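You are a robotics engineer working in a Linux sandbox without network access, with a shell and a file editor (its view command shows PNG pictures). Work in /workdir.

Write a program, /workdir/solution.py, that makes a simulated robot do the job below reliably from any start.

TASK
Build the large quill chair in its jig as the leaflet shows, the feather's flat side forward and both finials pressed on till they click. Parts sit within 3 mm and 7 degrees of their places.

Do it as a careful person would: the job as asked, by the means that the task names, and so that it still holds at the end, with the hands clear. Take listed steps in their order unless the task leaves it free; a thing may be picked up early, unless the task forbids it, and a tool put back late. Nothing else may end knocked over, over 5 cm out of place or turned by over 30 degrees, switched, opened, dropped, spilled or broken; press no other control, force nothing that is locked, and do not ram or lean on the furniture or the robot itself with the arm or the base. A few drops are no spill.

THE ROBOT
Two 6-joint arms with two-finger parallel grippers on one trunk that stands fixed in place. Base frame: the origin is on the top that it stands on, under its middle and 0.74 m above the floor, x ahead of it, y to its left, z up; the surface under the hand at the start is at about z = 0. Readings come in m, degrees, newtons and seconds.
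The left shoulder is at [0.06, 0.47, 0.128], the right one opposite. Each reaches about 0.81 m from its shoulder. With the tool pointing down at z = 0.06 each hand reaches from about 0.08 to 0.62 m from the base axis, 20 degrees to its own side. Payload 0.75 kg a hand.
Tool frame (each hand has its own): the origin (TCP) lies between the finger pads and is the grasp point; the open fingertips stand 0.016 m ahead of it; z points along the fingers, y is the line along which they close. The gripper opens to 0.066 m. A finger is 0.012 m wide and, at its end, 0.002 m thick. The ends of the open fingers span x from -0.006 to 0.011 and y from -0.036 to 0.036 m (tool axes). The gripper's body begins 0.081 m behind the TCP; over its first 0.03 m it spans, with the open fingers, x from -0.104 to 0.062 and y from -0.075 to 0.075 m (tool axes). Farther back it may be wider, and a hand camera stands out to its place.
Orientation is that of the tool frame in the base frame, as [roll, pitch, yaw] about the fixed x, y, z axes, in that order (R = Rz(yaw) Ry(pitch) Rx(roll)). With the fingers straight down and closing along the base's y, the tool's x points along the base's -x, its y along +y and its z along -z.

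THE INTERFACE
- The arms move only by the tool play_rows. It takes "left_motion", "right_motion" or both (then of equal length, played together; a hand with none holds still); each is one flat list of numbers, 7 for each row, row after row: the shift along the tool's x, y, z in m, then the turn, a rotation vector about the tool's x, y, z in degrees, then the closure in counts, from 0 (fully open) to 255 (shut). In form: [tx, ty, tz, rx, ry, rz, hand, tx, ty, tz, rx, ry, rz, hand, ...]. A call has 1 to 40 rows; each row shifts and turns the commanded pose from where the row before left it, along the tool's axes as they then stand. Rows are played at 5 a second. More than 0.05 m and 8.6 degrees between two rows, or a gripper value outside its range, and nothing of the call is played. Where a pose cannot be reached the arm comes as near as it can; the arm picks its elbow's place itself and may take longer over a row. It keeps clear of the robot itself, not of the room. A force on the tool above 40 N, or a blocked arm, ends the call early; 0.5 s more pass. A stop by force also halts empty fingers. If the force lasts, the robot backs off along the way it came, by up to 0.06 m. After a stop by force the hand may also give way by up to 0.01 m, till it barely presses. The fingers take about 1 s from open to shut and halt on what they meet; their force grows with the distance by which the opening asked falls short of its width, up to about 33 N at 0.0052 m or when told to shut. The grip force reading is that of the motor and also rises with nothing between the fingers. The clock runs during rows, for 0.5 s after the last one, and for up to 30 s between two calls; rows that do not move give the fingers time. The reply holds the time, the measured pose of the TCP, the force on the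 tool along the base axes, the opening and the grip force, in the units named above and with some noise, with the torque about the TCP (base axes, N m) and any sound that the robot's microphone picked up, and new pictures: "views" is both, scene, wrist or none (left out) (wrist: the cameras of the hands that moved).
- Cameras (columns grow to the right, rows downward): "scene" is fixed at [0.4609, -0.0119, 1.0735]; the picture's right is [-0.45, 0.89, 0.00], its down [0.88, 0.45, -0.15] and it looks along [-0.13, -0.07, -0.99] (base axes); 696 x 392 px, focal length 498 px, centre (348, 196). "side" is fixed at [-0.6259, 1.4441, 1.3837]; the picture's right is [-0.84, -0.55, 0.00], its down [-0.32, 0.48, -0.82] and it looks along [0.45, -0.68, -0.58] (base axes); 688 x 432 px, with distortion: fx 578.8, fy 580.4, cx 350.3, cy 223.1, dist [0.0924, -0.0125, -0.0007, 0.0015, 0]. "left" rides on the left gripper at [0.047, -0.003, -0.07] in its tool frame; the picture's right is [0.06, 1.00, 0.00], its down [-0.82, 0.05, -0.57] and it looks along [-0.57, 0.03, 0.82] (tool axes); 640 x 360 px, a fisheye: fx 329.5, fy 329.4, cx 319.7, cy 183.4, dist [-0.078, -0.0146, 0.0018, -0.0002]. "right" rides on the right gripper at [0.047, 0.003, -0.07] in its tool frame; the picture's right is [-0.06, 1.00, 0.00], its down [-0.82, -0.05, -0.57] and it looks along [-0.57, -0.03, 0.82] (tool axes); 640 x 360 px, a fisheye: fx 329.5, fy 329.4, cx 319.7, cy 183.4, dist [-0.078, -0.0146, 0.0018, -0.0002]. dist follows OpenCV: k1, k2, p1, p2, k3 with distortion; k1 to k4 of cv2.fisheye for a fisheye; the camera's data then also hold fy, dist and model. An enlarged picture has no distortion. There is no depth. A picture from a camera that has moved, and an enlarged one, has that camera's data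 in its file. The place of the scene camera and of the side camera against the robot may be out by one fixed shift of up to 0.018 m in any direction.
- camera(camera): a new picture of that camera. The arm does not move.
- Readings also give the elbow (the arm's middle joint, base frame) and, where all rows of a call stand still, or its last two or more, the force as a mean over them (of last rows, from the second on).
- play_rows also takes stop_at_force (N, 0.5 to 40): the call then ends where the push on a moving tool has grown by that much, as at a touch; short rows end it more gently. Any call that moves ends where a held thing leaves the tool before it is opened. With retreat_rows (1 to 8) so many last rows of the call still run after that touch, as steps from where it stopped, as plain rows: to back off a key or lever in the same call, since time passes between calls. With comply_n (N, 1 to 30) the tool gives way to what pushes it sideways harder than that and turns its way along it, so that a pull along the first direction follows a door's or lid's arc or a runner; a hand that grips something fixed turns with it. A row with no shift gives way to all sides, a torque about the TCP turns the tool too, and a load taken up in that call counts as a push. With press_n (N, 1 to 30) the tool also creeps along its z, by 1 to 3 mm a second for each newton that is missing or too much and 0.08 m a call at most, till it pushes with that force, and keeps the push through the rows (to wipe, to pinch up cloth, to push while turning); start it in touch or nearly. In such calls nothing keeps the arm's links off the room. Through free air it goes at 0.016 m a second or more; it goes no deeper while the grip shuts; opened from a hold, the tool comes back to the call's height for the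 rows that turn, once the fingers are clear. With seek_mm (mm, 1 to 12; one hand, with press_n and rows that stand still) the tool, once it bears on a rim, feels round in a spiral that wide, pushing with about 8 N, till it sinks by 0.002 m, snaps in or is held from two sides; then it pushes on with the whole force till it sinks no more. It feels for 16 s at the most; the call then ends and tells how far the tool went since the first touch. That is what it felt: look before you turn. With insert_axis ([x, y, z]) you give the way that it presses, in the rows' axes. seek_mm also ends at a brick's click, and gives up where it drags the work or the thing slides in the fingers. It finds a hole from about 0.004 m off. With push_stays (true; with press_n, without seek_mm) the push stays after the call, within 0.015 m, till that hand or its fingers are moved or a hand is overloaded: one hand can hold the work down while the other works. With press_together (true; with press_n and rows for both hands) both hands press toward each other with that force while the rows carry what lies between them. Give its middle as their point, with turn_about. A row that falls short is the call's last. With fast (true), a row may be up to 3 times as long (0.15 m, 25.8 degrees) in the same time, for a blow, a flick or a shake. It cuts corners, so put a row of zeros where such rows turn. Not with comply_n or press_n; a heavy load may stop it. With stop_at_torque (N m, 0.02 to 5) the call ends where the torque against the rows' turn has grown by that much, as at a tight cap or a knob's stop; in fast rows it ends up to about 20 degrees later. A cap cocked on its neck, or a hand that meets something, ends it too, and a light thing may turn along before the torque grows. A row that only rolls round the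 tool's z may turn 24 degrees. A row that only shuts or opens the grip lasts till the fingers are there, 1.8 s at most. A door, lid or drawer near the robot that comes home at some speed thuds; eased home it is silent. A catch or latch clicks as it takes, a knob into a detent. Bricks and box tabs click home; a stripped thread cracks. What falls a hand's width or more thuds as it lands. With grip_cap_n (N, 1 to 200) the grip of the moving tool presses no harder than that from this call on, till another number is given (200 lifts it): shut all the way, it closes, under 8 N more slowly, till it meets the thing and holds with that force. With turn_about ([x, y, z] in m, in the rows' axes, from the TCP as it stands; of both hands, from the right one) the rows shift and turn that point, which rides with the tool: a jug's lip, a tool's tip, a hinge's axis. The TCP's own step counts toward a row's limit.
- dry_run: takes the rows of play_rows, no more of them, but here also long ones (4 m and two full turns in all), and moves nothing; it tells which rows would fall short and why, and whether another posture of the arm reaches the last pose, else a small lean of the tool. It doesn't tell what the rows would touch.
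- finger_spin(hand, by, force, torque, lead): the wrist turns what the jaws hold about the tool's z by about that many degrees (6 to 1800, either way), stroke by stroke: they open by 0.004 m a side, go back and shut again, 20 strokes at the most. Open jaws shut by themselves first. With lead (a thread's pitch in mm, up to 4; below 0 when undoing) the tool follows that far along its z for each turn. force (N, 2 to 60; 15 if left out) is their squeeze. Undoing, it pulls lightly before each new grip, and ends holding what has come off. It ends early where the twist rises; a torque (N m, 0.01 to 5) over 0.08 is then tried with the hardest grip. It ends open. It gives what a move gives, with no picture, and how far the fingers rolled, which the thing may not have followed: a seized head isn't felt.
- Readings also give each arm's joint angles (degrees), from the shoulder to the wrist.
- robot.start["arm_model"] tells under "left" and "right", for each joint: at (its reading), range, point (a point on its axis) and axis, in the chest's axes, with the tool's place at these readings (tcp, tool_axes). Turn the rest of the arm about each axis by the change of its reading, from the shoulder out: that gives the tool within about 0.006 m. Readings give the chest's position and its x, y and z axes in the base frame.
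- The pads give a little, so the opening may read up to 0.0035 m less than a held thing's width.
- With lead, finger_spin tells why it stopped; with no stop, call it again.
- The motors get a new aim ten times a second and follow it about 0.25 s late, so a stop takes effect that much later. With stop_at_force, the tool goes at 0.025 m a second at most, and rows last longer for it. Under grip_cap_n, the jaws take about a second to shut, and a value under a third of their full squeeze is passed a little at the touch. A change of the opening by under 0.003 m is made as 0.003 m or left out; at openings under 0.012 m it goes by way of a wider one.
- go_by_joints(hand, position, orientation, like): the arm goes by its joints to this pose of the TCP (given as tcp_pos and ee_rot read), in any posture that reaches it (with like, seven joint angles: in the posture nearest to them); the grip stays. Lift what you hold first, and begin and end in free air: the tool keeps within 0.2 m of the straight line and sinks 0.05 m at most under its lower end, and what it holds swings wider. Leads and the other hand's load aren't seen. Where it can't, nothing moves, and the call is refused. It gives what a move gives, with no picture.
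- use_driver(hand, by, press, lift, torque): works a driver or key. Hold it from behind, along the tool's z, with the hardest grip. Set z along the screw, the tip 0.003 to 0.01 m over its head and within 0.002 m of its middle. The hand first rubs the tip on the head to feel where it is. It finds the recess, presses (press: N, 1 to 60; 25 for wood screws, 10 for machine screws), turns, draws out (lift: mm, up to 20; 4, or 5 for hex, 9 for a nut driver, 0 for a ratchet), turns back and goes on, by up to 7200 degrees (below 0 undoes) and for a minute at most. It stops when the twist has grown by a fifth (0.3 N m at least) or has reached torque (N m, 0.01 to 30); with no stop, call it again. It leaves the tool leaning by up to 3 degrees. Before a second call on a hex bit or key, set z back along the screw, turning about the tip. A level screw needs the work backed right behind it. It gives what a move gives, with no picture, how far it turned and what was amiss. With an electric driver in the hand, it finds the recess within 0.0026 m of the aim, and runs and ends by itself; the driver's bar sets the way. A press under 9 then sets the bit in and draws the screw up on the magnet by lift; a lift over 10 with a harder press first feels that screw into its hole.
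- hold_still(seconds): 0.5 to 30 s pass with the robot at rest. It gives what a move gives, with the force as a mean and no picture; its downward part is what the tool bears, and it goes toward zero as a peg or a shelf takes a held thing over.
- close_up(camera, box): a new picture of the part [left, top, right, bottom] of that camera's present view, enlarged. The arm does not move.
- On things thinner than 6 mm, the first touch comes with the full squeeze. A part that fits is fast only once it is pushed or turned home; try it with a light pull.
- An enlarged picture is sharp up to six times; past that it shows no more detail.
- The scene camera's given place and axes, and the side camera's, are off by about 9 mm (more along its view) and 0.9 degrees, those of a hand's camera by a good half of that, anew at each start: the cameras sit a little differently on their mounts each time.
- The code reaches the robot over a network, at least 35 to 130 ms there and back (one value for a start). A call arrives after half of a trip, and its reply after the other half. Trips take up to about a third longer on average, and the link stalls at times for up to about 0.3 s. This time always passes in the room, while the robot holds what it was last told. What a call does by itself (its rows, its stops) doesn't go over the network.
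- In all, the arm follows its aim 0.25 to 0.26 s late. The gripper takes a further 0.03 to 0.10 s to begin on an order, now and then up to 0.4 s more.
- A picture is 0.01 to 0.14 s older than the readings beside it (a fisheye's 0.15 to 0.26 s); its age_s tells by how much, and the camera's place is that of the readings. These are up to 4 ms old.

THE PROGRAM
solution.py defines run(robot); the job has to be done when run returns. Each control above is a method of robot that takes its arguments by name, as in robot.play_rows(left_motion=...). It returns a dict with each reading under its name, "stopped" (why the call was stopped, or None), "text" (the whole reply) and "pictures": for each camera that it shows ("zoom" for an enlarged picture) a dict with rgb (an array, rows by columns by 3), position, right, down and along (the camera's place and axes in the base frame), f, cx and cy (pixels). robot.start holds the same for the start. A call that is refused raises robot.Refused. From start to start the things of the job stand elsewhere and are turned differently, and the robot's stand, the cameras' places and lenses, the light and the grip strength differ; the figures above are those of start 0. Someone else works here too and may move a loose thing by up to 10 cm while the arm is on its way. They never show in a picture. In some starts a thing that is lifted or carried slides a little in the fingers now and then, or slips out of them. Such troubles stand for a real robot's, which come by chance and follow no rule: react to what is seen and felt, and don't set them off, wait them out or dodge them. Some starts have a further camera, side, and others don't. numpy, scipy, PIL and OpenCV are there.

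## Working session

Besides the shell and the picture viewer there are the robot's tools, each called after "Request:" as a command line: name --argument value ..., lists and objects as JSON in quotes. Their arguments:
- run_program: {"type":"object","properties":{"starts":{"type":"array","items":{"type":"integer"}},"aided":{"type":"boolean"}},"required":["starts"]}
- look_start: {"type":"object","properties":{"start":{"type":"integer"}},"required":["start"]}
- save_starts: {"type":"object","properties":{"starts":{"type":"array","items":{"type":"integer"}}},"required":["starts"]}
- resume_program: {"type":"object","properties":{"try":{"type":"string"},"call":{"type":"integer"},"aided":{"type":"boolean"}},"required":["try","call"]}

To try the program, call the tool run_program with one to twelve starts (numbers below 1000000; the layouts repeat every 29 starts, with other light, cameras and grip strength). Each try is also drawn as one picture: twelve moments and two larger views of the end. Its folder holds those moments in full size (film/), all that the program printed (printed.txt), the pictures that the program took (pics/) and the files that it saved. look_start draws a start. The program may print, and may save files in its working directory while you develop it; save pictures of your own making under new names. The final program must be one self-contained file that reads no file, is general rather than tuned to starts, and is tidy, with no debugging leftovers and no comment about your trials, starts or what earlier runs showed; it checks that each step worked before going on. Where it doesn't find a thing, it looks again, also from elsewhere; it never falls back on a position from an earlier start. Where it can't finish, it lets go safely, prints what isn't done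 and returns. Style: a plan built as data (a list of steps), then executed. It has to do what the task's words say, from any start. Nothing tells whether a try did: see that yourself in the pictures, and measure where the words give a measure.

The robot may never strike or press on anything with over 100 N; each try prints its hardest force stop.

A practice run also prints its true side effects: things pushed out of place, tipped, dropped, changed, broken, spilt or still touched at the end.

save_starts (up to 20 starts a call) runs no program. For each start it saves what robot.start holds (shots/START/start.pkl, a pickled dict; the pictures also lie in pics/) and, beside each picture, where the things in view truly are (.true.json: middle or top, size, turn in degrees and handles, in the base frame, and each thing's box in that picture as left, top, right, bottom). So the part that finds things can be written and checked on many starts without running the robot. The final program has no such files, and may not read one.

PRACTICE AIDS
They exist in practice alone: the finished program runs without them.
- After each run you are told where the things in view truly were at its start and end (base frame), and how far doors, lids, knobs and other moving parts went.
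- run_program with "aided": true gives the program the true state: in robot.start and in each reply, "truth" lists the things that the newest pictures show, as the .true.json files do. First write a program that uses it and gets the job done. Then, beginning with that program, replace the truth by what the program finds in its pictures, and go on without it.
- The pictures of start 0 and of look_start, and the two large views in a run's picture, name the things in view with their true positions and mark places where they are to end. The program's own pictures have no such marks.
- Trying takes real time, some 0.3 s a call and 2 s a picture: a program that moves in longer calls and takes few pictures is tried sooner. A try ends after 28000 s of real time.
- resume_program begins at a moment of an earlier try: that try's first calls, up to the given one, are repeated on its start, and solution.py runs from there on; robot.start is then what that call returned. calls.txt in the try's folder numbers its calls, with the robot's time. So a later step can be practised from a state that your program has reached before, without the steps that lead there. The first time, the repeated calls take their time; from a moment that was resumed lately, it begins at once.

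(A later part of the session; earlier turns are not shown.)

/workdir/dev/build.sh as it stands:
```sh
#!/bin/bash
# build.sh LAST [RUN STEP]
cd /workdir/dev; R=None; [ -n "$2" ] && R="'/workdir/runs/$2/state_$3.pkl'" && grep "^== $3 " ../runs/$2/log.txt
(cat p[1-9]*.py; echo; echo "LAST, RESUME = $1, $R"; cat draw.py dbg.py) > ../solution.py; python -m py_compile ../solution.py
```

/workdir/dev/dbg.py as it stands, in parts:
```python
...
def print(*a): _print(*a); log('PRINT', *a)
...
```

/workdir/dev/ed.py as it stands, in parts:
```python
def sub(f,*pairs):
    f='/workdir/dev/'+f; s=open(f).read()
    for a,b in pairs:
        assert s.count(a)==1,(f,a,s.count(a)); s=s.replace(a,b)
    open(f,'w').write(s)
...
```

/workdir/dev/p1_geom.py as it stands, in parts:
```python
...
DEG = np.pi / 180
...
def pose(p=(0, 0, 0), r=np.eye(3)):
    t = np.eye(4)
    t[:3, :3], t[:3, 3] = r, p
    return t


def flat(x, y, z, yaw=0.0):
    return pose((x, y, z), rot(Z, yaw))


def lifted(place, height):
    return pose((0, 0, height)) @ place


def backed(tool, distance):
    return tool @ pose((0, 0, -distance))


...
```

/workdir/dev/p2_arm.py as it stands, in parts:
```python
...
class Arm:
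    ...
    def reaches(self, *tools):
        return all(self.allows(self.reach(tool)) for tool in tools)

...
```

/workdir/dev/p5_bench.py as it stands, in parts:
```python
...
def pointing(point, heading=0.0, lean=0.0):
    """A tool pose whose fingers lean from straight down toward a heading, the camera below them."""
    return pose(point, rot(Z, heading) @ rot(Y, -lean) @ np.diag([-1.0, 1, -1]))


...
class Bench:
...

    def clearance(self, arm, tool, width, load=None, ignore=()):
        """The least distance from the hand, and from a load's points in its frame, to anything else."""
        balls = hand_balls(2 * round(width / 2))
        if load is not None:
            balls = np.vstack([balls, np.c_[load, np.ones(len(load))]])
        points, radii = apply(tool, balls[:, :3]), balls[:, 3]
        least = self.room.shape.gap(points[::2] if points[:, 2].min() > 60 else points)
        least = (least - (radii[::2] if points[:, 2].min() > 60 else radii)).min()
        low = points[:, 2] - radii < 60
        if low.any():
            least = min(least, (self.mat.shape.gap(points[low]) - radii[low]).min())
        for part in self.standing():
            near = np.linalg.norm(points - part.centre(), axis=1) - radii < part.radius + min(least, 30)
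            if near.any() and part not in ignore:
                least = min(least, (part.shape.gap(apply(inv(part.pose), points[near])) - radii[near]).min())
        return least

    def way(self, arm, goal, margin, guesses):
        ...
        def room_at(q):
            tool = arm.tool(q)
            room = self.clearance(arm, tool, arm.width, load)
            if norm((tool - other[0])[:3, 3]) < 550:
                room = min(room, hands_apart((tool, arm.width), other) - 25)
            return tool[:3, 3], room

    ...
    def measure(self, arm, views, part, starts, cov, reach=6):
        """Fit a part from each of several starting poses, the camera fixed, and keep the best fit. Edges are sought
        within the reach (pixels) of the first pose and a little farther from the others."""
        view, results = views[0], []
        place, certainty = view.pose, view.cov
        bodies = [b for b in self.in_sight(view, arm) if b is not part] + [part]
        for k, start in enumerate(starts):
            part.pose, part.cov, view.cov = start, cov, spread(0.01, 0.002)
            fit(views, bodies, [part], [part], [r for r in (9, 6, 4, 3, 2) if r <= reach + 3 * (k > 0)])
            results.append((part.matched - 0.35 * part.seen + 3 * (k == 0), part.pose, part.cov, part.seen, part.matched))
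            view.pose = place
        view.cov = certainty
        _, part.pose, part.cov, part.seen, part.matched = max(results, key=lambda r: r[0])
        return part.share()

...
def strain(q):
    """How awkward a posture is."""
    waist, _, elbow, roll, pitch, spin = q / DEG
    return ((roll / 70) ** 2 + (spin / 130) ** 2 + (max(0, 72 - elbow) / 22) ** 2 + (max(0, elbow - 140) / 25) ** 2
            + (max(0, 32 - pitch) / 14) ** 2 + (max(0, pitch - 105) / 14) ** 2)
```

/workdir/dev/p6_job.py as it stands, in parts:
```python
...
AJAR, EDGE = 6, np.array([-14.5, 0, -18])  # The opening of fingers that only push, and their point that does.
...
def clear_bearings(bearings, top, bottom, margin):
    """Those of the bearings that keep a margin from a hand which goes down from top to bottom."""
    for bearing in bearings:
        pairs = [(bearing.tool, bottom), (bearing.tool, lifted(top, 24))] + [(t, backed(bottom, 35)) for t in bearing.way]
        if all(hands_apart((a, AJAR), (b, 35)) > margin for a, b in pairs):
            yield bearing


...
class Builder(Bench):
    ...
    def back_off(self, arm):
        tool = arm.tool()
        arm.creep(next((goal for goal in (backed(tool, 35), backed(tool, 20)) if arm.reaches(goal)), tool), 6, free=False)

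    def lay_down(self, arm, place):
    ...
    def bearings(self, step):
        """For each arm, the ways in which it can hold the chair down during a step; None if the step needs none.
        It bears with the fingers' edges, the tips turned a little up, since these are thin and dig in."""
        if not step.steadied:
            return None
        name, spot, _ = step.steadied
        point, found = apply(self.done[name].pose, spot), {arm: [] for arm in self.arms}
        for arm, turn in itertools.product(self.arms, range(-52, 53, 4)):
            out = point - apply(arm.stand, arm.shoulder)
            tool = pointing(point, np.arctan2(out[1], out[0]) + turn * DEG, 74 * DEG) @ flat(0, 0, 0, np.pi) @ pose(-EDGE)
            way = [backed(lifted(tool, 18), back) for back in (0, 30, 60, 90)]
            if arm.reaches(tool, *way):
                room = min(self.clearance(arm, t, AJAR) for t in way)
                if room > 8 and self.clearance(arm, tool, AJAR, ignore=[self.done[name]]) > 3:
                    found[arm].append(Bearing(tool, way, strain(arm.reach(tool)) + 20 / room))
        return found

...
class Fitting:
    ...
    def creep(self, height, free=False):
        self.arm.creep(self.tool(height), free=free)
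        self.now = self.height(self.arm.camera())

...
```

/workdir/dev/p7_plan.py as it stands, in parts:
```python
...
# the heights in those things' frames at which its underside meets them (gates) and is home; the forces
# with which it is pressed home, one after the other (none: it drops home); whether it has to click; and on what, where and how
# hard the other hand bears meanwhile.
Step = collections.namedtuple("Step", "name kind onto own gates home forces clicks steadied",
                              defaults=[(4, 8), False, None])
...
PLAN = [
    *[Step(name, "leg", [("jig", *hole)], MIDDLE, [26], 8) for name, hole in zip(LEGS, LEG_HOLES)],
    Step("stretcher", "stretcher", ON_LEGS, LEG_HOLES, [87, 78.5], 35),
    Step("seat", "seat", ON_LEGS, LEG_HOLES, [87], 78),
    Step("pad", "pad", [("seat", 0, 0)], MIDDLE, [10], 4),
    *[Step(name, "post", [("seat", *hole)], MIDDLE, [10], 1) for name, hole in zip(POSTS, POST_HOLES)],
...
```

```bash
cd /workdir/dev; cat p1_geom.py; awk 'length>120{print FILENAME": "FNR": "length}' p[1-7]*.py; cat > lint.py <<'E'
import ast,glob,re,collections
src=''.join(open(f).read() for f in sorted(glob.glob('/workdir/dev/p[1-7]*.py')))
t=ast.parse(src); names=collections.Counter(re.findall(r'[A-Za-z_]\w*',src))
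for n in ast.walk(t):
    if isinstance(n,(ast.FunctionDef,ast.ClassDef)) and names[n.name]<2 and n.name not in('run',): print('unused def',n.name)
    if isinstance(n,ast.FunctionDef):
        loads={x.id for x in ast.walk(n) if isinstance(x,ast.Name) and isinstance(x.ctx,ast.Load)}
        for x in ast.walk(n):
            if isinstance(x,ast.Name) and isinstance(x.ctx,ast.Store) and x.id not in loads and x.id!='_': print('unused local',n.name,x.id)
        for a in n.args.args:
            if a.arg not in loads and a.arg!='self': print('unused arg',n.name,a.arg)
al={x.attr for x in ast.walk(t) if isinstance(x,ast.Attribute) and isinstance(x.ctx,ast.Load)}
print('unused attrs',{x.attr for x in ast.walk(t) if isinstance(x,ast.Attribute) and isinstance(x.ctx,ast.Store)}-al)
for n in t.body:
    for x in ast.walk(n) if isinstance(n,ast.Assign) else []:
        if isinstance(x,ast.Name) and isinstance(x.ctx,ast.Store) and names[x.id]<2: print('unused global',x.id)
    if isinstance(n,(ast.Import,ast.ImportFrom)):
        for a in n.names:
            if names[a.asname or a.name]<2: print('unused import',a.name)
E
python lint.py
```

```text
import collections
import functools
import itertools

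import cv2
import numpy as np
from scipy.spatial.distance import cdist
from scipy.spatial.transform import Rotation

DEG = np.pi / 180
X, Y, Z = np.eye(3)
RANDOM = np.random.default_rng(0)


# ---------------------------------------------------------------- poses (millimetres, radians)

def rot(axis, angle):
    x, y, z = axis
    k = np.array([[0, -z, y], [z, 0, -x], [-y, x, 0]])
    return np.eye(3) + np.sin(angle) * k + (1 - np.cos(angle)) * k @ k


def pose(p=(0, 0, 0), r=np.eye(3)):
    t = np.eye(4)
    t[:3, :3], t[:3, 3] = r, p
    return t


def flat(x, y, z, yaw=0.0):
    return pose((x, y, z), rot(Z, yaw))


def lifted(place, height):
    return pose((0, 0, height)) @ place


def backed(tool, distance):
    return tool @ pose((0, 0, -distance))


def inv(t):
    return pose(-t[:3, :3].T @ t[:3, 3], t[:3, :3].T)


def apply(t, points):
    return np.asarray(points, float) @ t[:3, :3].T + t[:3, 3]


def turn_of(r):
    return Rotation.from_matrix(r).as_rotvec()


def from_twist(v):
    return pose(v[:3], Rotation.from_rotvec(v[3:]).as_matrix())


def to_twist(t):
    return np.r_[t[:3, 3], turn_of(t[:3, :3])]


def carry(t):
    """The matrix that turns a small move, given in the frame that t places, into one in the outer frame."""
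    r = t[:3, :3]
    return np.block([[r, np.cross(t[:3, 3], r.T).T], [np.zeros((3, 3)), r]])


def camera_of(picture):
    u, _, vt = np.linalg.svd(np.array([picture[k] for k in ("right", "down", "along")], float).T)
    return pose(1000 * np.array(picture["position"]), u @ vt)


def unit(v):
    v = np.asarray(v, float)
    return v / np.maximum(np.linalg.norm(v, axis=-1, keepdims=True), 1e-9)


def norm(v):
    return float(np.linalg.norm(v))


def yaw_of(t):
    return np.arctan2(t[1, 0], t[0, 0])


def lean_of(t):
    return np.arccos(np.clip(t[2, 2], -1, 1))


def wrap(angle, period=2 * np.pi):
    return (angle + period / 2) % period - period / 2


def spread(shift, turn):
    """A diagonal covariance of a pose from deviations in mm and degrees."""
    return np.diag(np.r_[np.ones(3) * shift, np.ones(3) * turn * DEG] ** 2)


# ---------------------------------------------------------------- shapes

class Shape:
    """The edges by which a thing is seen and the solids by which it hides or blocks others."""

    SKIN = 0.25

    def __init__(self, step=0.6):
        self.step = step
        self.samples = np.zeros((0, 13))
        self.boxes, self.rods, self.balls = [], [], []

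    def _add(self, points, tangents, ridge=0, mouth=(0, 0, 0, 0, 0, 0)):
        extra = np.tile(np.r_[ridge, mouth], (len(points), 1))
        self.samples = np.vstack([self.samples, np.hstack([points, tangents, extra])])

    def line(self, a, b, ridge=0):
        a, b = np.array(a, float), np.array(b, float)
        n = max(2, int(norm(b - a) / self.step + 0.37))
        s = (np.arange(n)[:, None] + 0.5) / n
        self._add(a + s * (b - a), np.tile((b - a) / n, (n, 1)), ridge)

    def circle(self, centre, radius, **more):
        n = int(2 * np.pi * radius / self.step + 0.37)
        a = np.arange(n) * 2 * np.pi / n
        out = np.c_[np.cos(a), np.sin(a), 0 * a]
        self._add(np.array(centre) + radius * out, np.cross(Z, out) * 2 * np.pi * radius / n, **more)

    def hole(self, x, y, z, rim, bore, side=1):
        """A countersunk hole in a face at height z that looks up (side 1) or down (side -1)."""
        self.circle((x, y, z), rim)
        self.circle((x, y, z - side * (rim - bore)), bore, mouth=(x, y, z, rim, side, 0))

    def frame(self, lo, hi):
        ends = np.array([lo, hi], float)
        for k in range(3):
            for i in (0, 1):
                for j in (0, 1):
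                    a = np.zeros(3)
                    a[(k + 1) % 3], a[(k + 2) % 3] = ends[i, (k + 1) % 3], ends[j, (k + 2) % 3]
                    self.line(a + np.eye(3)[k] * lo[k], a + np.eye(3)[k] * hi[k])

    def box(self, lo, hi, edges=True):
        self.boxes.append(np.array([lo, hi], float))
        if edges:
            self.frame(lo, hi)

    def rod(self, a, b, radius, edges=True):
        self.rods.append((np.array(a, float), np.array(b, float), radius, edges))

    def drum(self, z0, z1, radius, rims=(0, 1), at=(0, 0)):
        self.rod((*at, z0), (*at, z1), radius)
        for k in rims:
            self.circle((*at, (z0, z1)[k]), radius)

    def outline(self, eye):
        """Edge points, their spacing vectors, line widths, and where their sight lines begin."""
        s = self.samples
        p, start, ok = s[:, :3], s[:, :3].copy(), np.ones(len(s), bool)
        sunk = s[:, 10] > 0
        if sunk.any():
            m, ray = s[sunk], eye - p[sunk]
            k = (m[:, 9] - m[:, 2]) / (ray[:, 2] + 1e-9)
            start[sunk] = m[:, :3] + ray * k[:, None]
            ok[sunk] = (k > 0) & (np.linalg.norm(start[sunk] - m[:, 7:10], axis=1) < m[:, 10] - 0.2)
        parts = [(p, s[:, 3:6])]
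        for a, b, radius, edges in self.rods:
            if edges:
                axis = unit(b - a)
                to = eye - a - axis * ((eye - a) @ axis)
                c = min(radius / max(norm(to), 1e-6), 1.0)
                n = max(2, int(norm(b - a) / self.step + 0.37))
                along = a + (np.arange(n)[:, None] + 0.5) / n * (b - a)
                for side in (1, -1):
                    out = unit(to) * c + side * np.sqrt(1 - c * c) * np.cross(axis, unit(to))
                    parts.append((along + radius * out, np.tile((b - a) / n, (n, 1))))
        for centre, radius in self.balls:
            to = unit(eye - centre)
            c = min(radius / norm(eye - centre), 1.0)
            u = unit(np.cross(to, (0.3, 0.5, 0.81)))
            a = np.arange(72)[:, None] * 5 * DEG
            out = np.cos(a) * u + np.sin(a) * np.cross(to, u)
            parts.append((centre + radius * (to * c + np.sqrt(1 - c * c) * out),
                          np.cross(to, out) * radius * 5 * DEG))
        p, t = np.vstack([q[0] for q in parts]), np.vstack([q[1] for q in parts])
        more = len(p) - len(s)
        return (p, t, np.r_[s[:, 6], np.zeros(more)], np.vstack([start, p[len(s):]]),
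                np.r_[ok, np.ones(more, bool)])

    def hides(self, points, eye, skin=SKIN):
        """Which of the sight lines from the points to the eye pass through a solid."""
        d = eye - points
        hit = np.zeros(len(points), bool)
        for lo, hi in self.boxes:
            t0, t1 = (lo + skin - points) / (d + 1e-12), (hi - skin - points) / (d + 1e-12)
            hit |= np.maximum(np.minimum(t0, t1).max(1), 0) < np.minimum(np.maximum(t0, t1).min(1), 1)
        for a, b, radius, _ in self.rods:
            axis = unit(b - a)
            h, dh = (points - a) @ axis, d @ axis + 1e-12
            o, e = points - a - h[:, None] * axis, d - dh[:, None] * axis
            ee, oe = (e * e).sum(1) + 1e-12, (o * e).sum(1)
            root = np.sqrt(np.maximum(oe * oe - ee * ((o * o).sum(1) - (radius - skin) ** 2), 0))
            t0, t1 = (skin - h) / dh, (norm(b - a) - skin - h) / dh
            hit |= (np.maximum(np.maximum((-oe - root) / ee, np.minimum(t0, t1)), 0)
                    < np.minimum(np.minimum((-oe + root) / ee, np.maximum(t0, t1)), 1))
        for centre, radius in self.balls:
            k = np.clip(((centre - points) * d).sum(1) / (d * d).sum(1), 0, 1)
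            hit |= np.linalg.norm(points + k[:, None] * d - centre, axis=1) < radius - skin
        return hit

    def gap(self, points):
        """The distance of each point from the nearest solid, negative inside."""
        best = np.full(len(points), 1e3)
        for lo, hi in self.boxes:
            q = np.abs(points - (lo + hi) / 2) - (hi - lo) / 2
            best = np.minimum(best, np.linalg.norm(np.maximum(q, 0), axis=1) + np.minimum(q.max(1), 0))
        for a, b, radius, _ in self.rods:
            axis = unit(b - a)
            o = points - (a + b) / 2
            h = o @ axis
            q = np.c_[np.linalg.norm(o - h[:, None] * axis, axis=1) - radius, np.abs(h) - norm(b - a) / 2]
            best = np.minimum(best, np.linalg.norm(np.maximum(q, 0), axis=1) + np.minimum(q.max(1), 0))
        for centre, radius in self.balls:
            best = np.minimum(best, np.linalg.norm(points - centre, axis=1) - radius)
        return best


p5_bench.py: 271: 122
p6_job.py: 25: 122
p6_job.py: 291: 122
p6_job.py: 337: 122
p7_plan.py: 5: 127
unused local strain waist
unused arg clearance arm
unused arg put_back step
unused arg set_down step
unused arg open_up step
unused attrs {'__doc__'}
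```

```bash
cd /workdir/dev; cat p3_see.py
```

```text
# ---------------------------------------------------------------- seeing

class Body:
    """A thing with its believed pose: in the mat's frame, or in the camera's while it rides along."""

    def __init__(self, name, shape, place, cov=None, rides=False):
        self.name, self.shape, self.pose, self.cov, self.rides = name, shape, place, cov, rides
        self.seen = self.matched = 0

    def share(self):
        """The part of its edges that the latest fit found in the picture."""
        return self.matched / (self.seen + 2)


def sample(image, points):
    p = np.asarray(points, np.float32)
    rows = p.reshape(len(p), -1, 2)
    out = [cv2.remap(image, rows[i:i + 30000, :, 0], rows[i:i + 30000, :, 1], cv2.INTER_LINEAR,
                     borderMode=cv2.BORDER_REPLICATE) for i in range(0, len(rows), 30000)]
    return np.concatenate(out).reshape(p.shape[:-1] + image.shape[2:])


class View:
    """An undistorted picture, its gradients, and the believed pose of its camera."""

    def __init__(self, picture, place=np.eye(4), cov=spread(1, 1)):
        self.f, self.centre = picture["f"], np.array([picture["cx"], picture["cy"]]) - 0.5
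        self.rgb = np.asarray(picture["rgb"], np.float32)
        self.size = np.array(self.rgb.shape[1::-1])
        self.picture, self.given = picture, camera_of(picture)
        self.pose, self.cov, self.zoom = place, cov, max(1.0, self.f / 420) ** 0.55
        self.smooth = cv2.GaussianBlur(self.rgb, (0, 0), 1.0)
        r, g, b = cv2.split(self.smooth)
        mixed = cv2.merge([(r + g + b) / 3, 1.2 * (r - g), 0.5 * (g - b)])
        self.grey = np.ascontiguousarray(mixed[..., 0])
        self.gx, self.gy = (cv2.Sobel(mixed, cv2.CV_32F, i, 1 - i, scale=1 / 8) for i in (1, 0))
        self.noise = float(np.percentile(np.sqrt((self.gx ** 2 + self.gy ** 2).sum(2)), 35)) + 0.05
        self.blocked = np.zeros(self.rgb.shape[:2], np.uint8)
        self.maps = {}

    def project(self, points):
        return points[..., :2] / np.maximum(points[..., 2:], 1.0) * self.f + self.centre

    def inside(self, uv, border=4):
        return ((uv > border) & (uv < self.size - 1 - border)).all(-1)

    def covered(self, points):
        """The share of the points (camera's frame) that lie outside the picture or behind the fingers."""
        u, v = np.clip(self.project(points) + 1.5, 0, self.size + 1).astype(int).T
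        return float(np.pad(self.blocked, 1, constant_values=1)[v, u].mean())

    def silhouette(self, points):
        """A mask of the convex outline of points in the camera's frame."""
        mask, uv = np.zeros_like(self.blocked), np.clip(self.project(points[points[:, 2] > 10]), -2e4, 2e4)
        return cv2.fillConvexPoly(mask, cv2.convexHull(uv.astype(np.int32)), 1) if len(uv) > 2 else mask

    def relative(self, body):
        return body.pose if body.rides else inv(self.pose) @ body.pose

    def edges(self, body, others, spacing=6.0):
        """The body's visible edge points (own frame) with their directions and line widths."""
        to_cam = self.relative(body)
        p, t, ridge, start, ok = body.shape.outline(inv(to_cam)[:3, 3])
        c = apply(to_cam, p)
        uv = self.project(c)
        length = np.linalg.norm(self.project(apply(to_cam, p + t)) - uv, axis=1)
        run = np.floor(np.cumsum(np.minimum(length, spacing) / (spacing * (1 + ridge))))
        ok = ok & (c[:, 2] > 15) & self.inside(uv) & (np.diff(run, prepend=0) > 0)
        keep = np.flatnonzero(ok)
        keep = keep[self.blocked[uv[keep, 1].astype(int), uv[keep, 0].astype(int)] == 0]
        for other in others:
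            if len(keep):
                back = inv(self.relative(other))
                skin = -0.5 if body.name == "mat" and other is not body else Shape.SKIN
                keep = keep[~other.shape.hides(apply(back @ to_cam, start[keep]), back[:3, 3], skin)]
        return p[keep], t[keep], ridge[keep], keep

    def response(self, uv, normal, width, reach):
        """How much the picture looks like an edge (or a thin pale line) along each normal."""
        steps = np.arange(-reach - 1, reach + 2)
        along = np.c_[-normal[:, 1], normal[:, 0]]
        line = uv[:, None] + steps[:, None] * normal[:, None]
        out = np.zeros(line.shape[:2])
        k = width == 0
        if k.any():
            gx, gy = (sum(sample(g, line[k] + s * along[k, None]) for s in (-2, 0, 2)) / 3
                      for g in (self.gx, self.gy))
            nx, ny = normal[k, 0, None, None], normal[k, 1, None, None]
            out[k] = (np.linalg.norm(gx * nx + gy * ny, axis=2)
                      - 0.7 * np.linalg.norm(gy * nx - gx * ny, axis=2))
        k = ~k
        if k.any():
            side = (width[k, None] * normal[k])[:, None]
            a, mid, b = (sum(sample(self.grey, line[k] + o * side + s * along[k, None])
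                             for s in (-6, -3, 0, 3, 6)) / 5 for o in (-1, 0, 1))
            out[k] = 0.9 * (mid - (a + b) / 2 - 0.4 * np.abs(a - b))
        return np.maximum(out, 0)

    def match(self, body, marks, reach):
        """For each edge point: its normal, the nearest good edge in the picture, and its weight."""
        p, t, ridge = marks[:3]
        to_cam = self.relative(body)
        c = apply(to_cam, p)
        uv = self.project(c)
        along = unit(self.project(apply(to_cam, p + 0.2 * t)) - uv)
        normal = np.c_[along[:, 1], -along[:, 0]]
        width = np.where(ridge > 0, np.maximum(2.5, 1.3 * self.f / np.maximum(c[:, 2], 15)), 0)
        g = self.response(uv, normal, width, reach)
        mid = g[:, 1:-1]
        floor = 1.5 * self.noise + 0.006 * sample(self.grey, uv[:, None])
        strength = mid ** 2 / (mid ** 2 + (1.5 * floor) ** 2) * (mid > 0.7 * floor)
        steps = np.arange(-reach, reach + 1)
        score = strength * (mid / (mid.max(1, keepdims=True) + 1e-6)) ** 0.3
        score = score * ((mid >= g[:, :-2]) & (mid > g[:, 2:])) * np.exp(-(steps / (reach + 0.5)) ** 2)
        best, rows = score.argmax(1), np.arange(len(p))
        a, b, c = g[rows, best], g[rows, best + 1], g[rows, best + 2]
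        shift = steps[best] + np.clip(0.5 * (a - c) / np.minimum(a - 2 * b + c, -1e-6), -0.5, 0.5)
        return normal, uv + shift[:, None] * normal, strength[rows, best] * (score[rows, best] > 0)

    def slopes(self, body, p, normal, found):
        """Each point's distance from its edge, and how that changes with the camera and the body."""
        to_cam = self.relative(body)
        c = apply(to_cam, p)
        z = np.maximum(c[:, 2:], 15)
        g = np.c_[normal, -(normal * c[:, :2] / z).sum(1)] * self.f / z
        own = g @ to_cam[:3, :3]
        miss = ((found - self.project(c)) * normal).sum(1)
        return miss, -np.c_[g, np.cross(c, g)] * (not body.rides), np.c_[own, np.cross(p, own)]


def fit(views, bodies, used, free, reaches=(9, 6, 4, 2)):
    """Move the views' common camera and the free bodies, within their beliefs, till the used
    bodies' edges lie on those in the pictures."""
    items = [views[0]] + list(free)
    priors = [(item.pose.copy(), np.linalg.inv(item.cov)) for item in items]
    n = 6 * len(items)
    for reach in reaches:
        pairs = []
        for view in views if reach < 9 else views[:1]:
            view.pose = views[0].pose
            for body in used:
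                marks = view.edges(body, bodies)
                if len(marks[0]):
                    pairs.append((view, body, marks[0], *view.match(body, marks, int(reach * view.zoom))))
        for _ in range(4):
            h, g = np.zeros((n, n)), np.zeros(n)
            for k, (item, (start, info)) in enumerate(zip(items, priors)):
                span = slice(6 * k, 6 * k + 6)
                h[span, span] = info
                g[span] = -info @ to_twist(inv(start) @ item.pose)
            for body in used:
                body.seen = body.matched = 0
            for view, body, p, normal, found, strength in pairs:
                view.pose = views[0].pose
                miss, by_camera, by_body = view.slopes(body, p, normal, found)
                j = np.zeros((len(p), n))
                j[:, :6] = by_camera
                if body in free:
                    k = items.index(body)
                    j[:, 6 * k:6 * k + 6] = by_body
                off = miss / view.zoom
                w = strength / (1 + (off / (0.45 * reach)) ** 2) ** 2 / ((1.2 + 0.1 * reach) * view.zoom) ** 2
                h += j.T @ (j * w[:, None])
                g += j.T @ (w * miss)
                body.seen += len(p)
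                body.matched += float(np.sum(np.minimum(2 * strength, 1) / (1 + (off / 1.3) ** 4)))
            step = np.linalg.solve(h, g)
            for k, item in enumerate(items):
                item.pose = item.pose @ from_twist(step[6 * k:6 * k + 6])
    cov = np.linalg.inv(h)
    for k, item in enumerate(items):
        item.cov = cov[6 * k:6 * k + 6, 6 * k:6 * k + 6]
    for view in views:
        view.pose = views[0].pose


def edge_maps(view, blur):
    """Per edge direction, how much more of such an edge lies near each pixel than is usual around it."""
    if blur not in view.maps:
        floor = 2.5 * view.noise + 0.012 * view.grey
        disc = cv2.getStructuringElement(cv2.MORPH_ELLIPSE, (2 * blur + 1,) * 2)
        maps = []
        for a in np.arange(8) * np.pi / 8:
            c, s = np.float32(np.cos(a)), np.float32(np.sin(a))
            g = np.maximum(np.sqrt(((c * view.gx + s * view.gy) ** 2).sum(2))
                           - 1.2 * np.sqrt(((c * view.gy - s * view.gx) ** 2).sum(2)), 0)
            g = cv2.GaussianBlur(cv2.dilate(g / (g + 2 * floor), disc), (0, 0), 0.5 * blur + 0.3)
            maps.append(np.pad(g - 0.7 * cv2.blur(g, (10 * blur + 11,) * 2), 1))
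        view.maps[blur] = np.array(maps)
    return view.maps[blur]


def rate(view, p, t, places, blur, masked=True):
    """The mean edge evidence for the points p with directions t at each of many poses in the camera's frame."""
    maps, scores = edge_maps(view, blur), []
    for i in range(0, len(places), 2000):
        m = places[i:i + 2000].astype(np.float32)
        c = p.astype(np.float32) @ m[:, :3, :3].transpose(0, 2, 1) + m[:, None, :3, 3]
        d = t.astype(np.float32) @ m[:, :3, :3].transpose(0, 2, 1)
        z = np.maximum(c[..., 2], 1)
        x, y = c[..., 0] / z, c[..., 1] / z
        turn = np.arctan2(d[..., 0] - x * d[..., 2], y * d[..., 2] - d[..., 1])
        u, v = (np.clip(k * view.f + o + 1.5, 0, n + 1).astype(int) for k, o, n in zip((x, y), view.centre, view.size))
        value = maps[np.rint(turn * 8 / np.pi).astype(int) % 8, v, u]
        if masked:
            value = value * (np.pad(view.blocked, 1)[v, u] == 0)
        scores.append(value.mean(1))
    return np.concatenate(scores)


def grid(*axes):
    return np.stack(np.meshgrid(*axes, indexing="ij"), -1).reshape(-1, len(axes))


def from_twists(v):
    t = np.tile(np.eye(4), (len(v), 1, 1))
    t[:, :3, :3], t[:, :3, 3] = Rotation.from_rotvec(v[:, 3:]).as_matrix(), v[:, :3]
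    return t


def peaks(scores, where, apart, count):
    """The best few places that differ from each other by more than apart in some coordinate."""
    scores, best = scores.copy(), []
    while len(best) < count and scores.max() > -1:
        best.append(int(scores.argmax()))
        scores[(np.abs(where - where[best[-1]]) <= apart).all(1)] = -9
    return best


def swivel(view, bodies, used, angle):
    """Camera poses, turned by up to the angle, from which the used bodies fit the picture best."""
    p, t = [], []
    for body in used:
        a, b, ridge, _ = view.edges(body, bodies, 8)
        to_cam = view.relative(body)
        p.append(apply(to_cam, a[ridge == 0]))
        t.append(b[ridge == 0] @ to_cam[:3, :3].T)
    p, t = np.vstack(p), np.vstack(t)
    if len(p) < 20:
        return []
    thin = slice(None, None, len(p) // 300 + 1)
    step = max(angle / 11, 3 / view.f)
    side = np.arange(-angle, angle + 1e-6, step)
    turns = grid(side, side, side[::2])
    moves = from_twists(np.c_[0 * turns, turns])
    scores = rate(view, p[thin], t[thin], moves, int(np.clip(step * view.f * 0.7, 2, 8)))
    return [view.pose @ inv(moves[k]) for k in peaks(scores, turns, 3.1 * step, 3)]


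def finger_section(back):
    """The corners of one finger's cross-section, so far behind its tip, for a shut gripper."""
    return [(x, y, 16 - back) for x in (-1.4 - 0.363 * back, 8.8 + 0.195 * back)
            for y in (0.1 * back, 1.5 + 0.457 * back)]


def both_fingers(points, width):
    return [(np.array(points, float) + (0, width / 2, 0)) * (1, side, 1) for side in (1, -1)]


def block_fingers(view, eye, width):
    """Mark the part of the picture that the fingers cover."""
    view.blocked[:] = 0
    for piece in (finger_section(0) + finger_section(64), grid((-26, 28), (7, 34), (-42, -62))):
        for corners in both_fingers(piece, width):
            uv = np.clip(view.project(apply(inv(eye), corners)), -2e4, 2e4)
            cv2.fillConvexPoly(view.blocked, cv2.convexHull(uv.astype(np.int32)), 1)
    view.blocked = cv2.dilate(view.blocked, np.ones((2 * int(2 + view.f / 200) + 1,) * 2))


def sight_fingers(views, mount, width):
    """The camera's true pose in the tool's frame, from the dark outlines of the open fingers."""
    tip, root, shape = finger_section(0), finger_section(40), Shape(1.0)
    for a, b, c, d, e in both_fingers([root[0], tip[0], tip[2], tip[3], root[3]], width):
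        shape.line(a, b), shape.line(b, c), shape.line(d, e)
    steps = np.arange(-14, 14.1, 1.0)
    places = inv(mount) @ from_twists(grid(steps, steps, steps, [0], [0], [0]))
    p, t = shape.samples[::5, :3], shape.samples[::5, 3:6]
    a, b = (views[0].project(x @ places[:, :3, :3].transpose(0, 2, 1) + places[:, None, :3, 3]) for x in (p, p + t))
    normal = unit(b - a)[..., ::-1] * (4, -4) * np.sign(p[:, 1:2])
    light = np.mean([np.log(view.grey + 8) for view in views], 0)
    contrast = np.clip(sample(light, a + normal) - sample(light, a - normal), -0.8, 0.8).mean(1)
    fingers = Body("fingers", shape, places[np.abs(contrast).argmax()], spread(3, 0.6), rides=True)
    for view in views:
        fit([view], [], [fingers], [fingers], (6, 4, 2))
    return inv(fingers.pose), fingers.share()
```

```bash
cd /workdir/dev; sed -i 's/self\.clearance(arm, /self.clearance(/g; s/def clearance(self, arm, tool/def clearance(self, tool/' p5_bench.py p6_job.py; grep -n "clearance(" t*.py dbg.py | head -3; python - <<'E'
from ed import *
sub('p1_geom.py', ("import collections\n", '''"""Builds the quill chair in its jig.

The hand cameras fit models of the mat and of the kit to the edges in their pictures. That tells where the hands
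truly are, where each part lies and how it sits in the fingers. PLAN, at the end, lists the leaflet's steps.
"""
import collections
'''))
sub('p5_bench.py', ("""            results.append((part.matched - 0.35 * part.seen + 3 * (k == 0), part.pose, part.cov, part.seen, part.matched))
""", """            merit = part.matched - 0.35 * part.seen + 3 * (k == 0)
            results.append((merit, part.pose, part.cov, part.seen, part.matched))
"""), ("    waist, _, elbow, roll, pitch, spin = q / DEG\n", "    elbow, roll, pitch, spin = q[2:] / DEG\n"))
sub('p6_job.py', ("""        pairs = [(bearing.tool, bottom), (bearing.tool, lifted(top, 24))] + [(t, backed(bottom, 35)) for t in bearing.way]
""", """        pairs = [(bearing.tool, bottom), (bearing.tool, lifted(top, 24))]
        pairs += [(tool, backed(bottom, 35)) for tool in bearing.way]
"""), ("""        arm.creep(next((goal for goal in (backed(tool, 35), backed(tool, 20)) if arm.reaches(goal)), tool), 6, free=False)
""", """        goals = (backed(tool, distance) for distance in (35, 20))
        arm.creep(next(filter(arm.reaches, goals), tool), 6, free=False)
"""), ("""            tool = pointing(point, np.arctan2(out[1], out[0]) + turn * DEG, 74 * DEG) @ flat(0, 0, 0, np.pi) @ pose(-EDGE)
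""", """            heading = np.arctan2(out[1], out[0]) + turn * DEG
            tool = pointing(point, heading, 74 * DEG) @ flat(0, 0, 0, np.pi) @ pose(-EDGE)
"""))
sub('p7_plan.py', ("""# with which it is pressed home, one after the other (none: it drops home); whether it has to click; and on what, where and how
# hard the other hand bears meanwhile.
""", """# with which it is pressed home, one after the other (none: it drops home); whether it has to click; and
# on what, where and how hard the other hand bears meanwhile.
"""))
E
awk 'length>120{print FILENAME": "FNR": "length}' p[1-7]*.py; python lint.py; grep -n "clearance(" p[56]*.py | grep -v "self.clearance(\(tool\|t,\|backed\|arm.tool\)"; ./build.sh 99
```

```text
t1.py:6:    print(' start up',[round(b.clearance(arm,lifted(T,h),arm.width),1) for h in range(0,120,10)], (time.time()-t)/12)
t1.py:7:    print(' start back',[round(b.clearance(arm,backed(T,h),arm.width),1) for h in range(0,120,10)])
t1.py:9:    print(' goal up',[round(b.clearance(arm,lifted(T,h),24),1) for h in range(0,120,10)],[arm.reaches(lifted(T,h)) for h in range(0,120,20)])
unused arg put_back step
unused arg set_down step
unused arg open_up step
unused attrs {'__doc__'}
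p5_bench.py:86:    def clearance(self, tool, width, load=None, ignore=()):
```

Request:
run_program --starts '[374377,406307,438238,470168]'

```text
start 374377: the program ran to its end; ended at 1678 s after 797 calls; force stops 0; side effects: none; picture: runs/050_start374377/film.png
truly, at the start (base frame, m): swan quill leg middle [0.455, 0.32, 0.054], turned -90.0 degrees; swan quill leg middle [0.455, 0.272, 0.054], turned -90.0 degrees; swan quill leg middle [0.455, 0.224, 0.054], turned -90.0 degrees; swan quill leg middle [0.455, 0.176, 0.054], turned -90.0 degrees; quill stretcher frame middle [0.35, 0.185, 0.023], turned -90.0 degrees; maple seat frame middle [0.367, 0.345, 0.023], turned -80.0 degrees; long quill post middle [0.465, -0.136, 0.08], turned -90.0 degrees; long quill post middle [0.465, -0.248, 0.08], turned -90.0 degrees; maple back rail middle [0.38, -0.15, 0.023], turned -90.0 degrees; feather splat middle [0.465, -0.189, 0.055], turned -90.0 degrees; arched crest rail middle [0.33, -0.15, 0.028], turned -90.0 degrees; drop-in seat pad middle [0.431, -0.302, 0.019], turned -15.0 degrees; brass finial middle [0.519, -0.25, 0.017], turned -134.0 degrees; brass finial middle [0.328, -0.425, 0.007], turned 119.0 degrees; weighted chair jig middle [0.325, 0.02, 0.023], turned -90.0 degrees; chair job board middle [0.36, 0.02, 0.014], turned -90.0 degrees
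truly, at the end (base frame, m): swan quill leg middle [0.351, -0.011, 0.061], turned -139.0 degrees; swan quill leg middle [0.297, -0.011, 0.061], turned -119.0 degrees; swan quill leg middle [0.352, 0.053, 0.061], turned -118.0 degrees; swan quill leg middle [0.297, 0.053, 0.061], turned -119.0 degrees; quill stretcher frame middle [0.324, 0.021, 0.057], turned -90.0 degrees; maple seat frame middle [0.329, 0.021, 0.101], turned -90.0 degrees; long quill post middle [0.366, 0.057, 0.163], turned -24.0 degrees; long quill post middle [0.366, -0.015, 0.163], turned -86.0 degrees; maple back rail middle [0.366, 0.02, 0.129], turned -91.0 degrees; feather splat middle [0.366, 0.024, 0.166], turned -92.0 degrees; arched crest rail middle [0.366, 0.021, 0.22], turned -90.0 degrees; drop-in seat pad middle [0.324, 0.021, 0.109], turned 89.0 degrees; brass finial middle [0.366, 0.057, 0.232], turned 122.0 degrees; brass finial middle [0.366, -0.015, 0.232], turned 32.0 degrees; teal t-shirt middle [0.304, 0.545, 0.034], its own corners (two of the hem, then the upper outer ends) [[0.373, 0.545, 0.002], [0.316, 0.545, 0.001], [0.275, 0.639, 0.001], [0.363, 0.463, 0.005]], the middle of its top edge [0.213, 0.55, 0.002], 21% lying open; yellow duster middle [0.384, -0.495, 0.016], its own corners [[0.397, -0.523, 0.001], [0.309, -0.489, 0.001], [0.391, -0.546, 0.021], [0.52, -0.53, 0.001]], 28% lying open
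second finial: the finial has turned in the fingers
second finial: there is no place to lay the finial
second finial: there is no place to set the finial down
second finial: the right arm stopped: stopped in row 9 (right hand): the held thing left the tool; the commanded pose is now the measured one
The chair is built.

start 406307: the program ran to its end; ended at 1647 s after 765 calls; force stops 0; side effects: none; picture: runs/050_start406307/film.png
truly, at the start (base frame, m): swan quill leg middle [0.455, 0.32, 0.054], turned -90.0 degrees; swan quill leg middle [0.455, 0.272, 0.054], turned -90.0 degrees; swan quill leg middle [0.455, 0.224, 0.054], turned -90.0 degrees; swan quill leg middle [0.455, 0.176, 0.054], turned -90.0 degrees; quill stretcher frame middle [0.35, 0.185, 0.023], turned -90.0 degrees; maple seat frame middle [0.357, 0.369, 0.021], turned 126.0 degrees; long quill post middle [0.465, -0.136, 0.08], turned -90.0 degrees; long quill post middle [0.465, -0.248, 0.08], turned -90.0 degrees; maple back rail middle [0.38, -0.15, 0.023], turned -90.0 degrees; feather splat middle [0.465, -0.189, 0.055], turned -90.0 degrees; arched crest rail middle [0.33, -0.15, 0.028], turned -90.0 degrees; drop-in seat pad middle [0.275, -0.259, 0.019], turned -46.0 degrees; brass finial middle [0.304, -0.376, 0.017], turned -66.0 degrees; brass finial middle [0.387, -0.391, 0.007], turned -152.0 degrees; weighted chair jig middle [0.325, 0.02, 0.023], turned -90.0 degrees; chair job board middle [0.36, 0.02, 0.014], turned -90.0 degrees
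truly, at the end (base frame, m): swan quill leg middle [0.352, -0.011, 0.061], turned -135.0 degrees; swan quill leg middle [0.298, -0.011, 0.061], turned -117.0 degrees; swan quill leg middle [0.352, 0.053, 0.061], turned -118.0 degrees; swan quill leg middle [0.298, 0.053, 0.061], turned -117.0 degrees; quill stretcher frame middle [0.325, 0.021, 0.057], turned -90.0 degrees; maple seat frame middle [0.33, 0.021, 0.101], turned -90.0 degrees; long quill post middle [0.367, 0.057, 0.163], turned -44.0 degrees; long quill post middle [0.367, -0.015, 0.163], turned -102.0 degrees; maple back rail middle [0.367, 0.021, 0.129], turned -90.0 degrees; feather splat middle [0.367, 0.024, 0.166], turned -92.0 degrees; arched crest rail middle [0.367, 0.021, 0.22], turned -90.0 degrees; drop-in seat pad middle [0.325, 0.021, 0.109], turned 0.0 degrees; brass finial middle [0.285, -0.145, 0.017], turned 25.0 degrees; brass finial middle [0.387, -0.391, 0.007], turned -152.0 degrees; teal t-shirt middle [0.304, 0.545, 0.034], its own corners (two of the hem, then the upper outer ends) [[0.373, 0.545, 0.002], [0.316, 0.545, 0.001], [0.275, 0.639, 0.001], [0.363, 0.463, 0.005]], the middle of its top edge [0.213, 0.55, 0.002], 21% lying open; yellow duster middle [0.384, -0.495, 0.016], its own corners [[0.398, -0.523, 0.001], [0.309, -0.489, 0.001], [0.391, -0.546, 0.021], [0.52, -0.53, 0.001]], 28% lying open
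first finial: the right arm refused: row 1 steps farther than a row can; nothing moved
first finial: the right arm refused: row 1 steps farther than a row can; nothing moved
first finial: the right arm refused: row 1 steps farther than a row can; nothing moved
first finial: the right arm does not reach
first finial: the right arm does not reach
first finial: the fingers close to 0 mm on the finial
first finial: the right arm refused: row 1 steps farther than a row can; nothing moved
first finial: the fingers close to 0 mm on the finial
first finial: the fingers close to 0 mm on the finial
first finial: the fingers close to 0 mm on the finial
Stopped: the first finial could not be fitted.
Not done: first finial, second finial.

start 438238: the program ran to its end; ended at 1174 s after 582 calls; force stops 0; side effects: none; picture: runs/050_start438238/film.png
truly, at the start (base frame, m): swan quill leg middle [0.455, 0.17, 0.054], turned -90.0 degrees; swan quill leg middle [0.455, 0.122, 0.054], turned -90.0 degrees; swan quill leg middle [0.455, 0.074, 0.054], turned -90.0 degrees; swan quill leg middle [0.455, 0.026, 0.054], turned -90.0 degrees; quill stretcher frame middle [0.35, 0.035, 0.023], turned -90.0 degrees; maple seat frame middle [0.272, 0.186, 0.02], turned -157.0 degrees; long quill post middle [0.465, -0.286, 0.08], turned -90.0 degrees; long quill post middle [0.465, -0.398, 0.08], turned -90.0 degrees; maple back rail middle [0.38, -0.3, 0.023], turned -90.0 degrees; feather splat middle [0.465, -0.339, 0.055], turned -90.0 degrees; arched crest rail middle [0.475, -0.232, 0.02], turned -164.0 degrees; drop-in seat pad middle [0.27, -0.449, 0.019], turned -15.0 degrees; brass finial middle [0.419, -0.476, 0.017], turned -5.0 degrees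; brass finial middle [0.438, -0.519, 0.017], turned -117.0 degrees; weighted chair jig middle [0.325, -0.13, 0.023], turned -90.0 degrees; chair job board middle [0.36, -0.13, 0.014], turned -90.0 degrees
truly, at the end (base frame, m): swan quill leg middle [0.351, -0.16, 0.061], turned -18.0 degrees; swan quill leg middle [0.297, -0.16, 0.061], turned -103.0 degrees; swan quill leg middle [0.351, -0.096, 0.061], turned -107.0 degrees; swan quill leg middle [0.297, -0.096, 0.061], turned -120.0 degrees; quill stretcher frame middle [0.324, -0.128, 0.057], turned -90.0 degrees; maple seat frame middle [0.329, -0.128, 0.101], turned -90.0 degrees; long quill post middle [0.366, -0.092, 0.163], turned -69.0 degrees; long quill post middle [0.366, -0.163, 0.163], turned -70.0 degrees; maple back rail middle [0.366, -0.128, 0.129], turned -90.0 degrees; feather splat middle [0.366, -0.125, 0.166], turned -91.0 degrees; arched crest rail middle [0.366, -0.128, 0.22], turned -90.0 degrees; drop-in seat pad middle [0.324, -0.127, 0.109], turned 90.0 degrees; brass finial middle [0.366, -0.163, 0.232], turned -143.0 degrees; brass finial middle [0.366, -0.091, 0.232], turned -114.0 degrees; teal t-shirt middle [0.304, 0.395, 0.034], its own corners (two of the hem, then the upper outer ends) [[0.373, 0.395, 0.002], [0.316, 0.395, 0.001], [0.275, 0.489, 0.001], [0.363, 0.313, 0.005]], the middle of its top edge [0.213, 0.4, 0.002], 21% lying open; yellow duster middle [0.384, -0.645, 0.016], its own corners [[0.398, -0.673, 0.001], [0.309, -0.639, 0.001], [0.391, -0.696, 0.021], [0.52, -0.68, 0.001]], 28% lying open
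The chair is built.

start 470168: the program ran to its end; ended at 1180 s after 587 calls; force stops 0; side effects: none; picture: runs/050_start470168/film.png
truly, at the start (base frame, m): swan quill leg middle [0.455, 0.32, 0.054], turned -90.0 degrees; swan quill leg middle [0.455, 0.272, 0.054], turned -90.0 degrees; swan quill leg middle [0.455, 0.224, 0.054], turned -90.0 degrees; swan quill leg middle [0.455, 0.176, 0.054], turned -90.0 degrees; quill stretcher frame middle [0.35, 0.185, 0.023], turned -90.0 degrees; maple seat frame middle [0.272, 0.313, 0.021], turned -122.0 degrees; long quill post middle [0.465, -0.136, 0.08], turned -90.0 degrees; long quill post middle [0.465, -0.248, 0.08], turned -90.0 degrees; maple back rail middle [0.38, -0.15, 0.023], turned -90.0 degrees; feather splat middle [0.465, -0.189, 0.055], turned -90.0 degrees; arched crest rail middle [0.472, 0.086, 0.02], turned -43.0 degrees; drop-in seat pad middle [0.249, -0.21, 0.019], turned -88.0 degrees; brass finial middle [0.421, -0.367, 0.017], turned -166.0 degrees; brass finial middle [0.344, -0.25, 0.017], turned 97.0 degrees; weighted chair jig middle [0.325, 0.02, 0.023], turned -90.0 degrees; chair job board middle [0.36, 0.02, 0.014], turned -90.0 degrees
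truly, at the end (base frame, m): swan quill leg middle [0.352, -0.011, 0.061], turned -134.0 degrees; swan quill leg middle [0.298, -0.011, 0.061], turned -112.0 degrees; swan quill leg middle [0.352, 0.053, 0.061], turned -115.0 degrees; swan quill leg middle [0.298, 0.053, 0.061], turned -115.0 degrees; quill stretcher frame middle [0.325, 0.021, 0.057], turned -90.0 degrees; maple seat frame middle [0.33, 0.021, 0.101], turned -90.0 degrees; long quill post middle [0.367, 0.057, 0.163], turned -2.0 degrees; long quill post middle [0.366, -0.015, 0.163], turned -69.0 degrees; maple back rail middle [0.366, 0.022, 0.129], turned -90.0 degrees; feather splat middle [0.366, 0.024, 0.166], turned -90.0 degrees; arched crest rail middle [0.367, 0.021, 0.22], turned -90.0 degrees; drop-in seat pad middle [0.324, 0.022, 0.109], turned 0.0 degrees; brass finial middle [0.366, -0.015, 0.232], turned -130.0 degrees; brass finial middle [0.367, 0.057, 0.232], turned -110.0 degrees; teal t-shirt middle [0.303, 0.545, 0.034], its own corners (two of the hem, then the upper outer ends) [[0.372, 0.545, 0.002], [0.316, 0.545, 0.001], [0.275, 0.639, 0.001], [0.362, 0.463, 0.005]], the middle of its top edge [0.212, 0.55, 0.002], 21% lying open; yellow duster middle [0.384, -0.495, 0.016], its own corners [[0.398, -0.522, 0.001], [0.309, -0.489, 0.001], [0.392, -0.546, 0.021], [0.52, -0.53, 0.001]], 28% lying open
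seat: the seat is not where it was
The chair is built.
```

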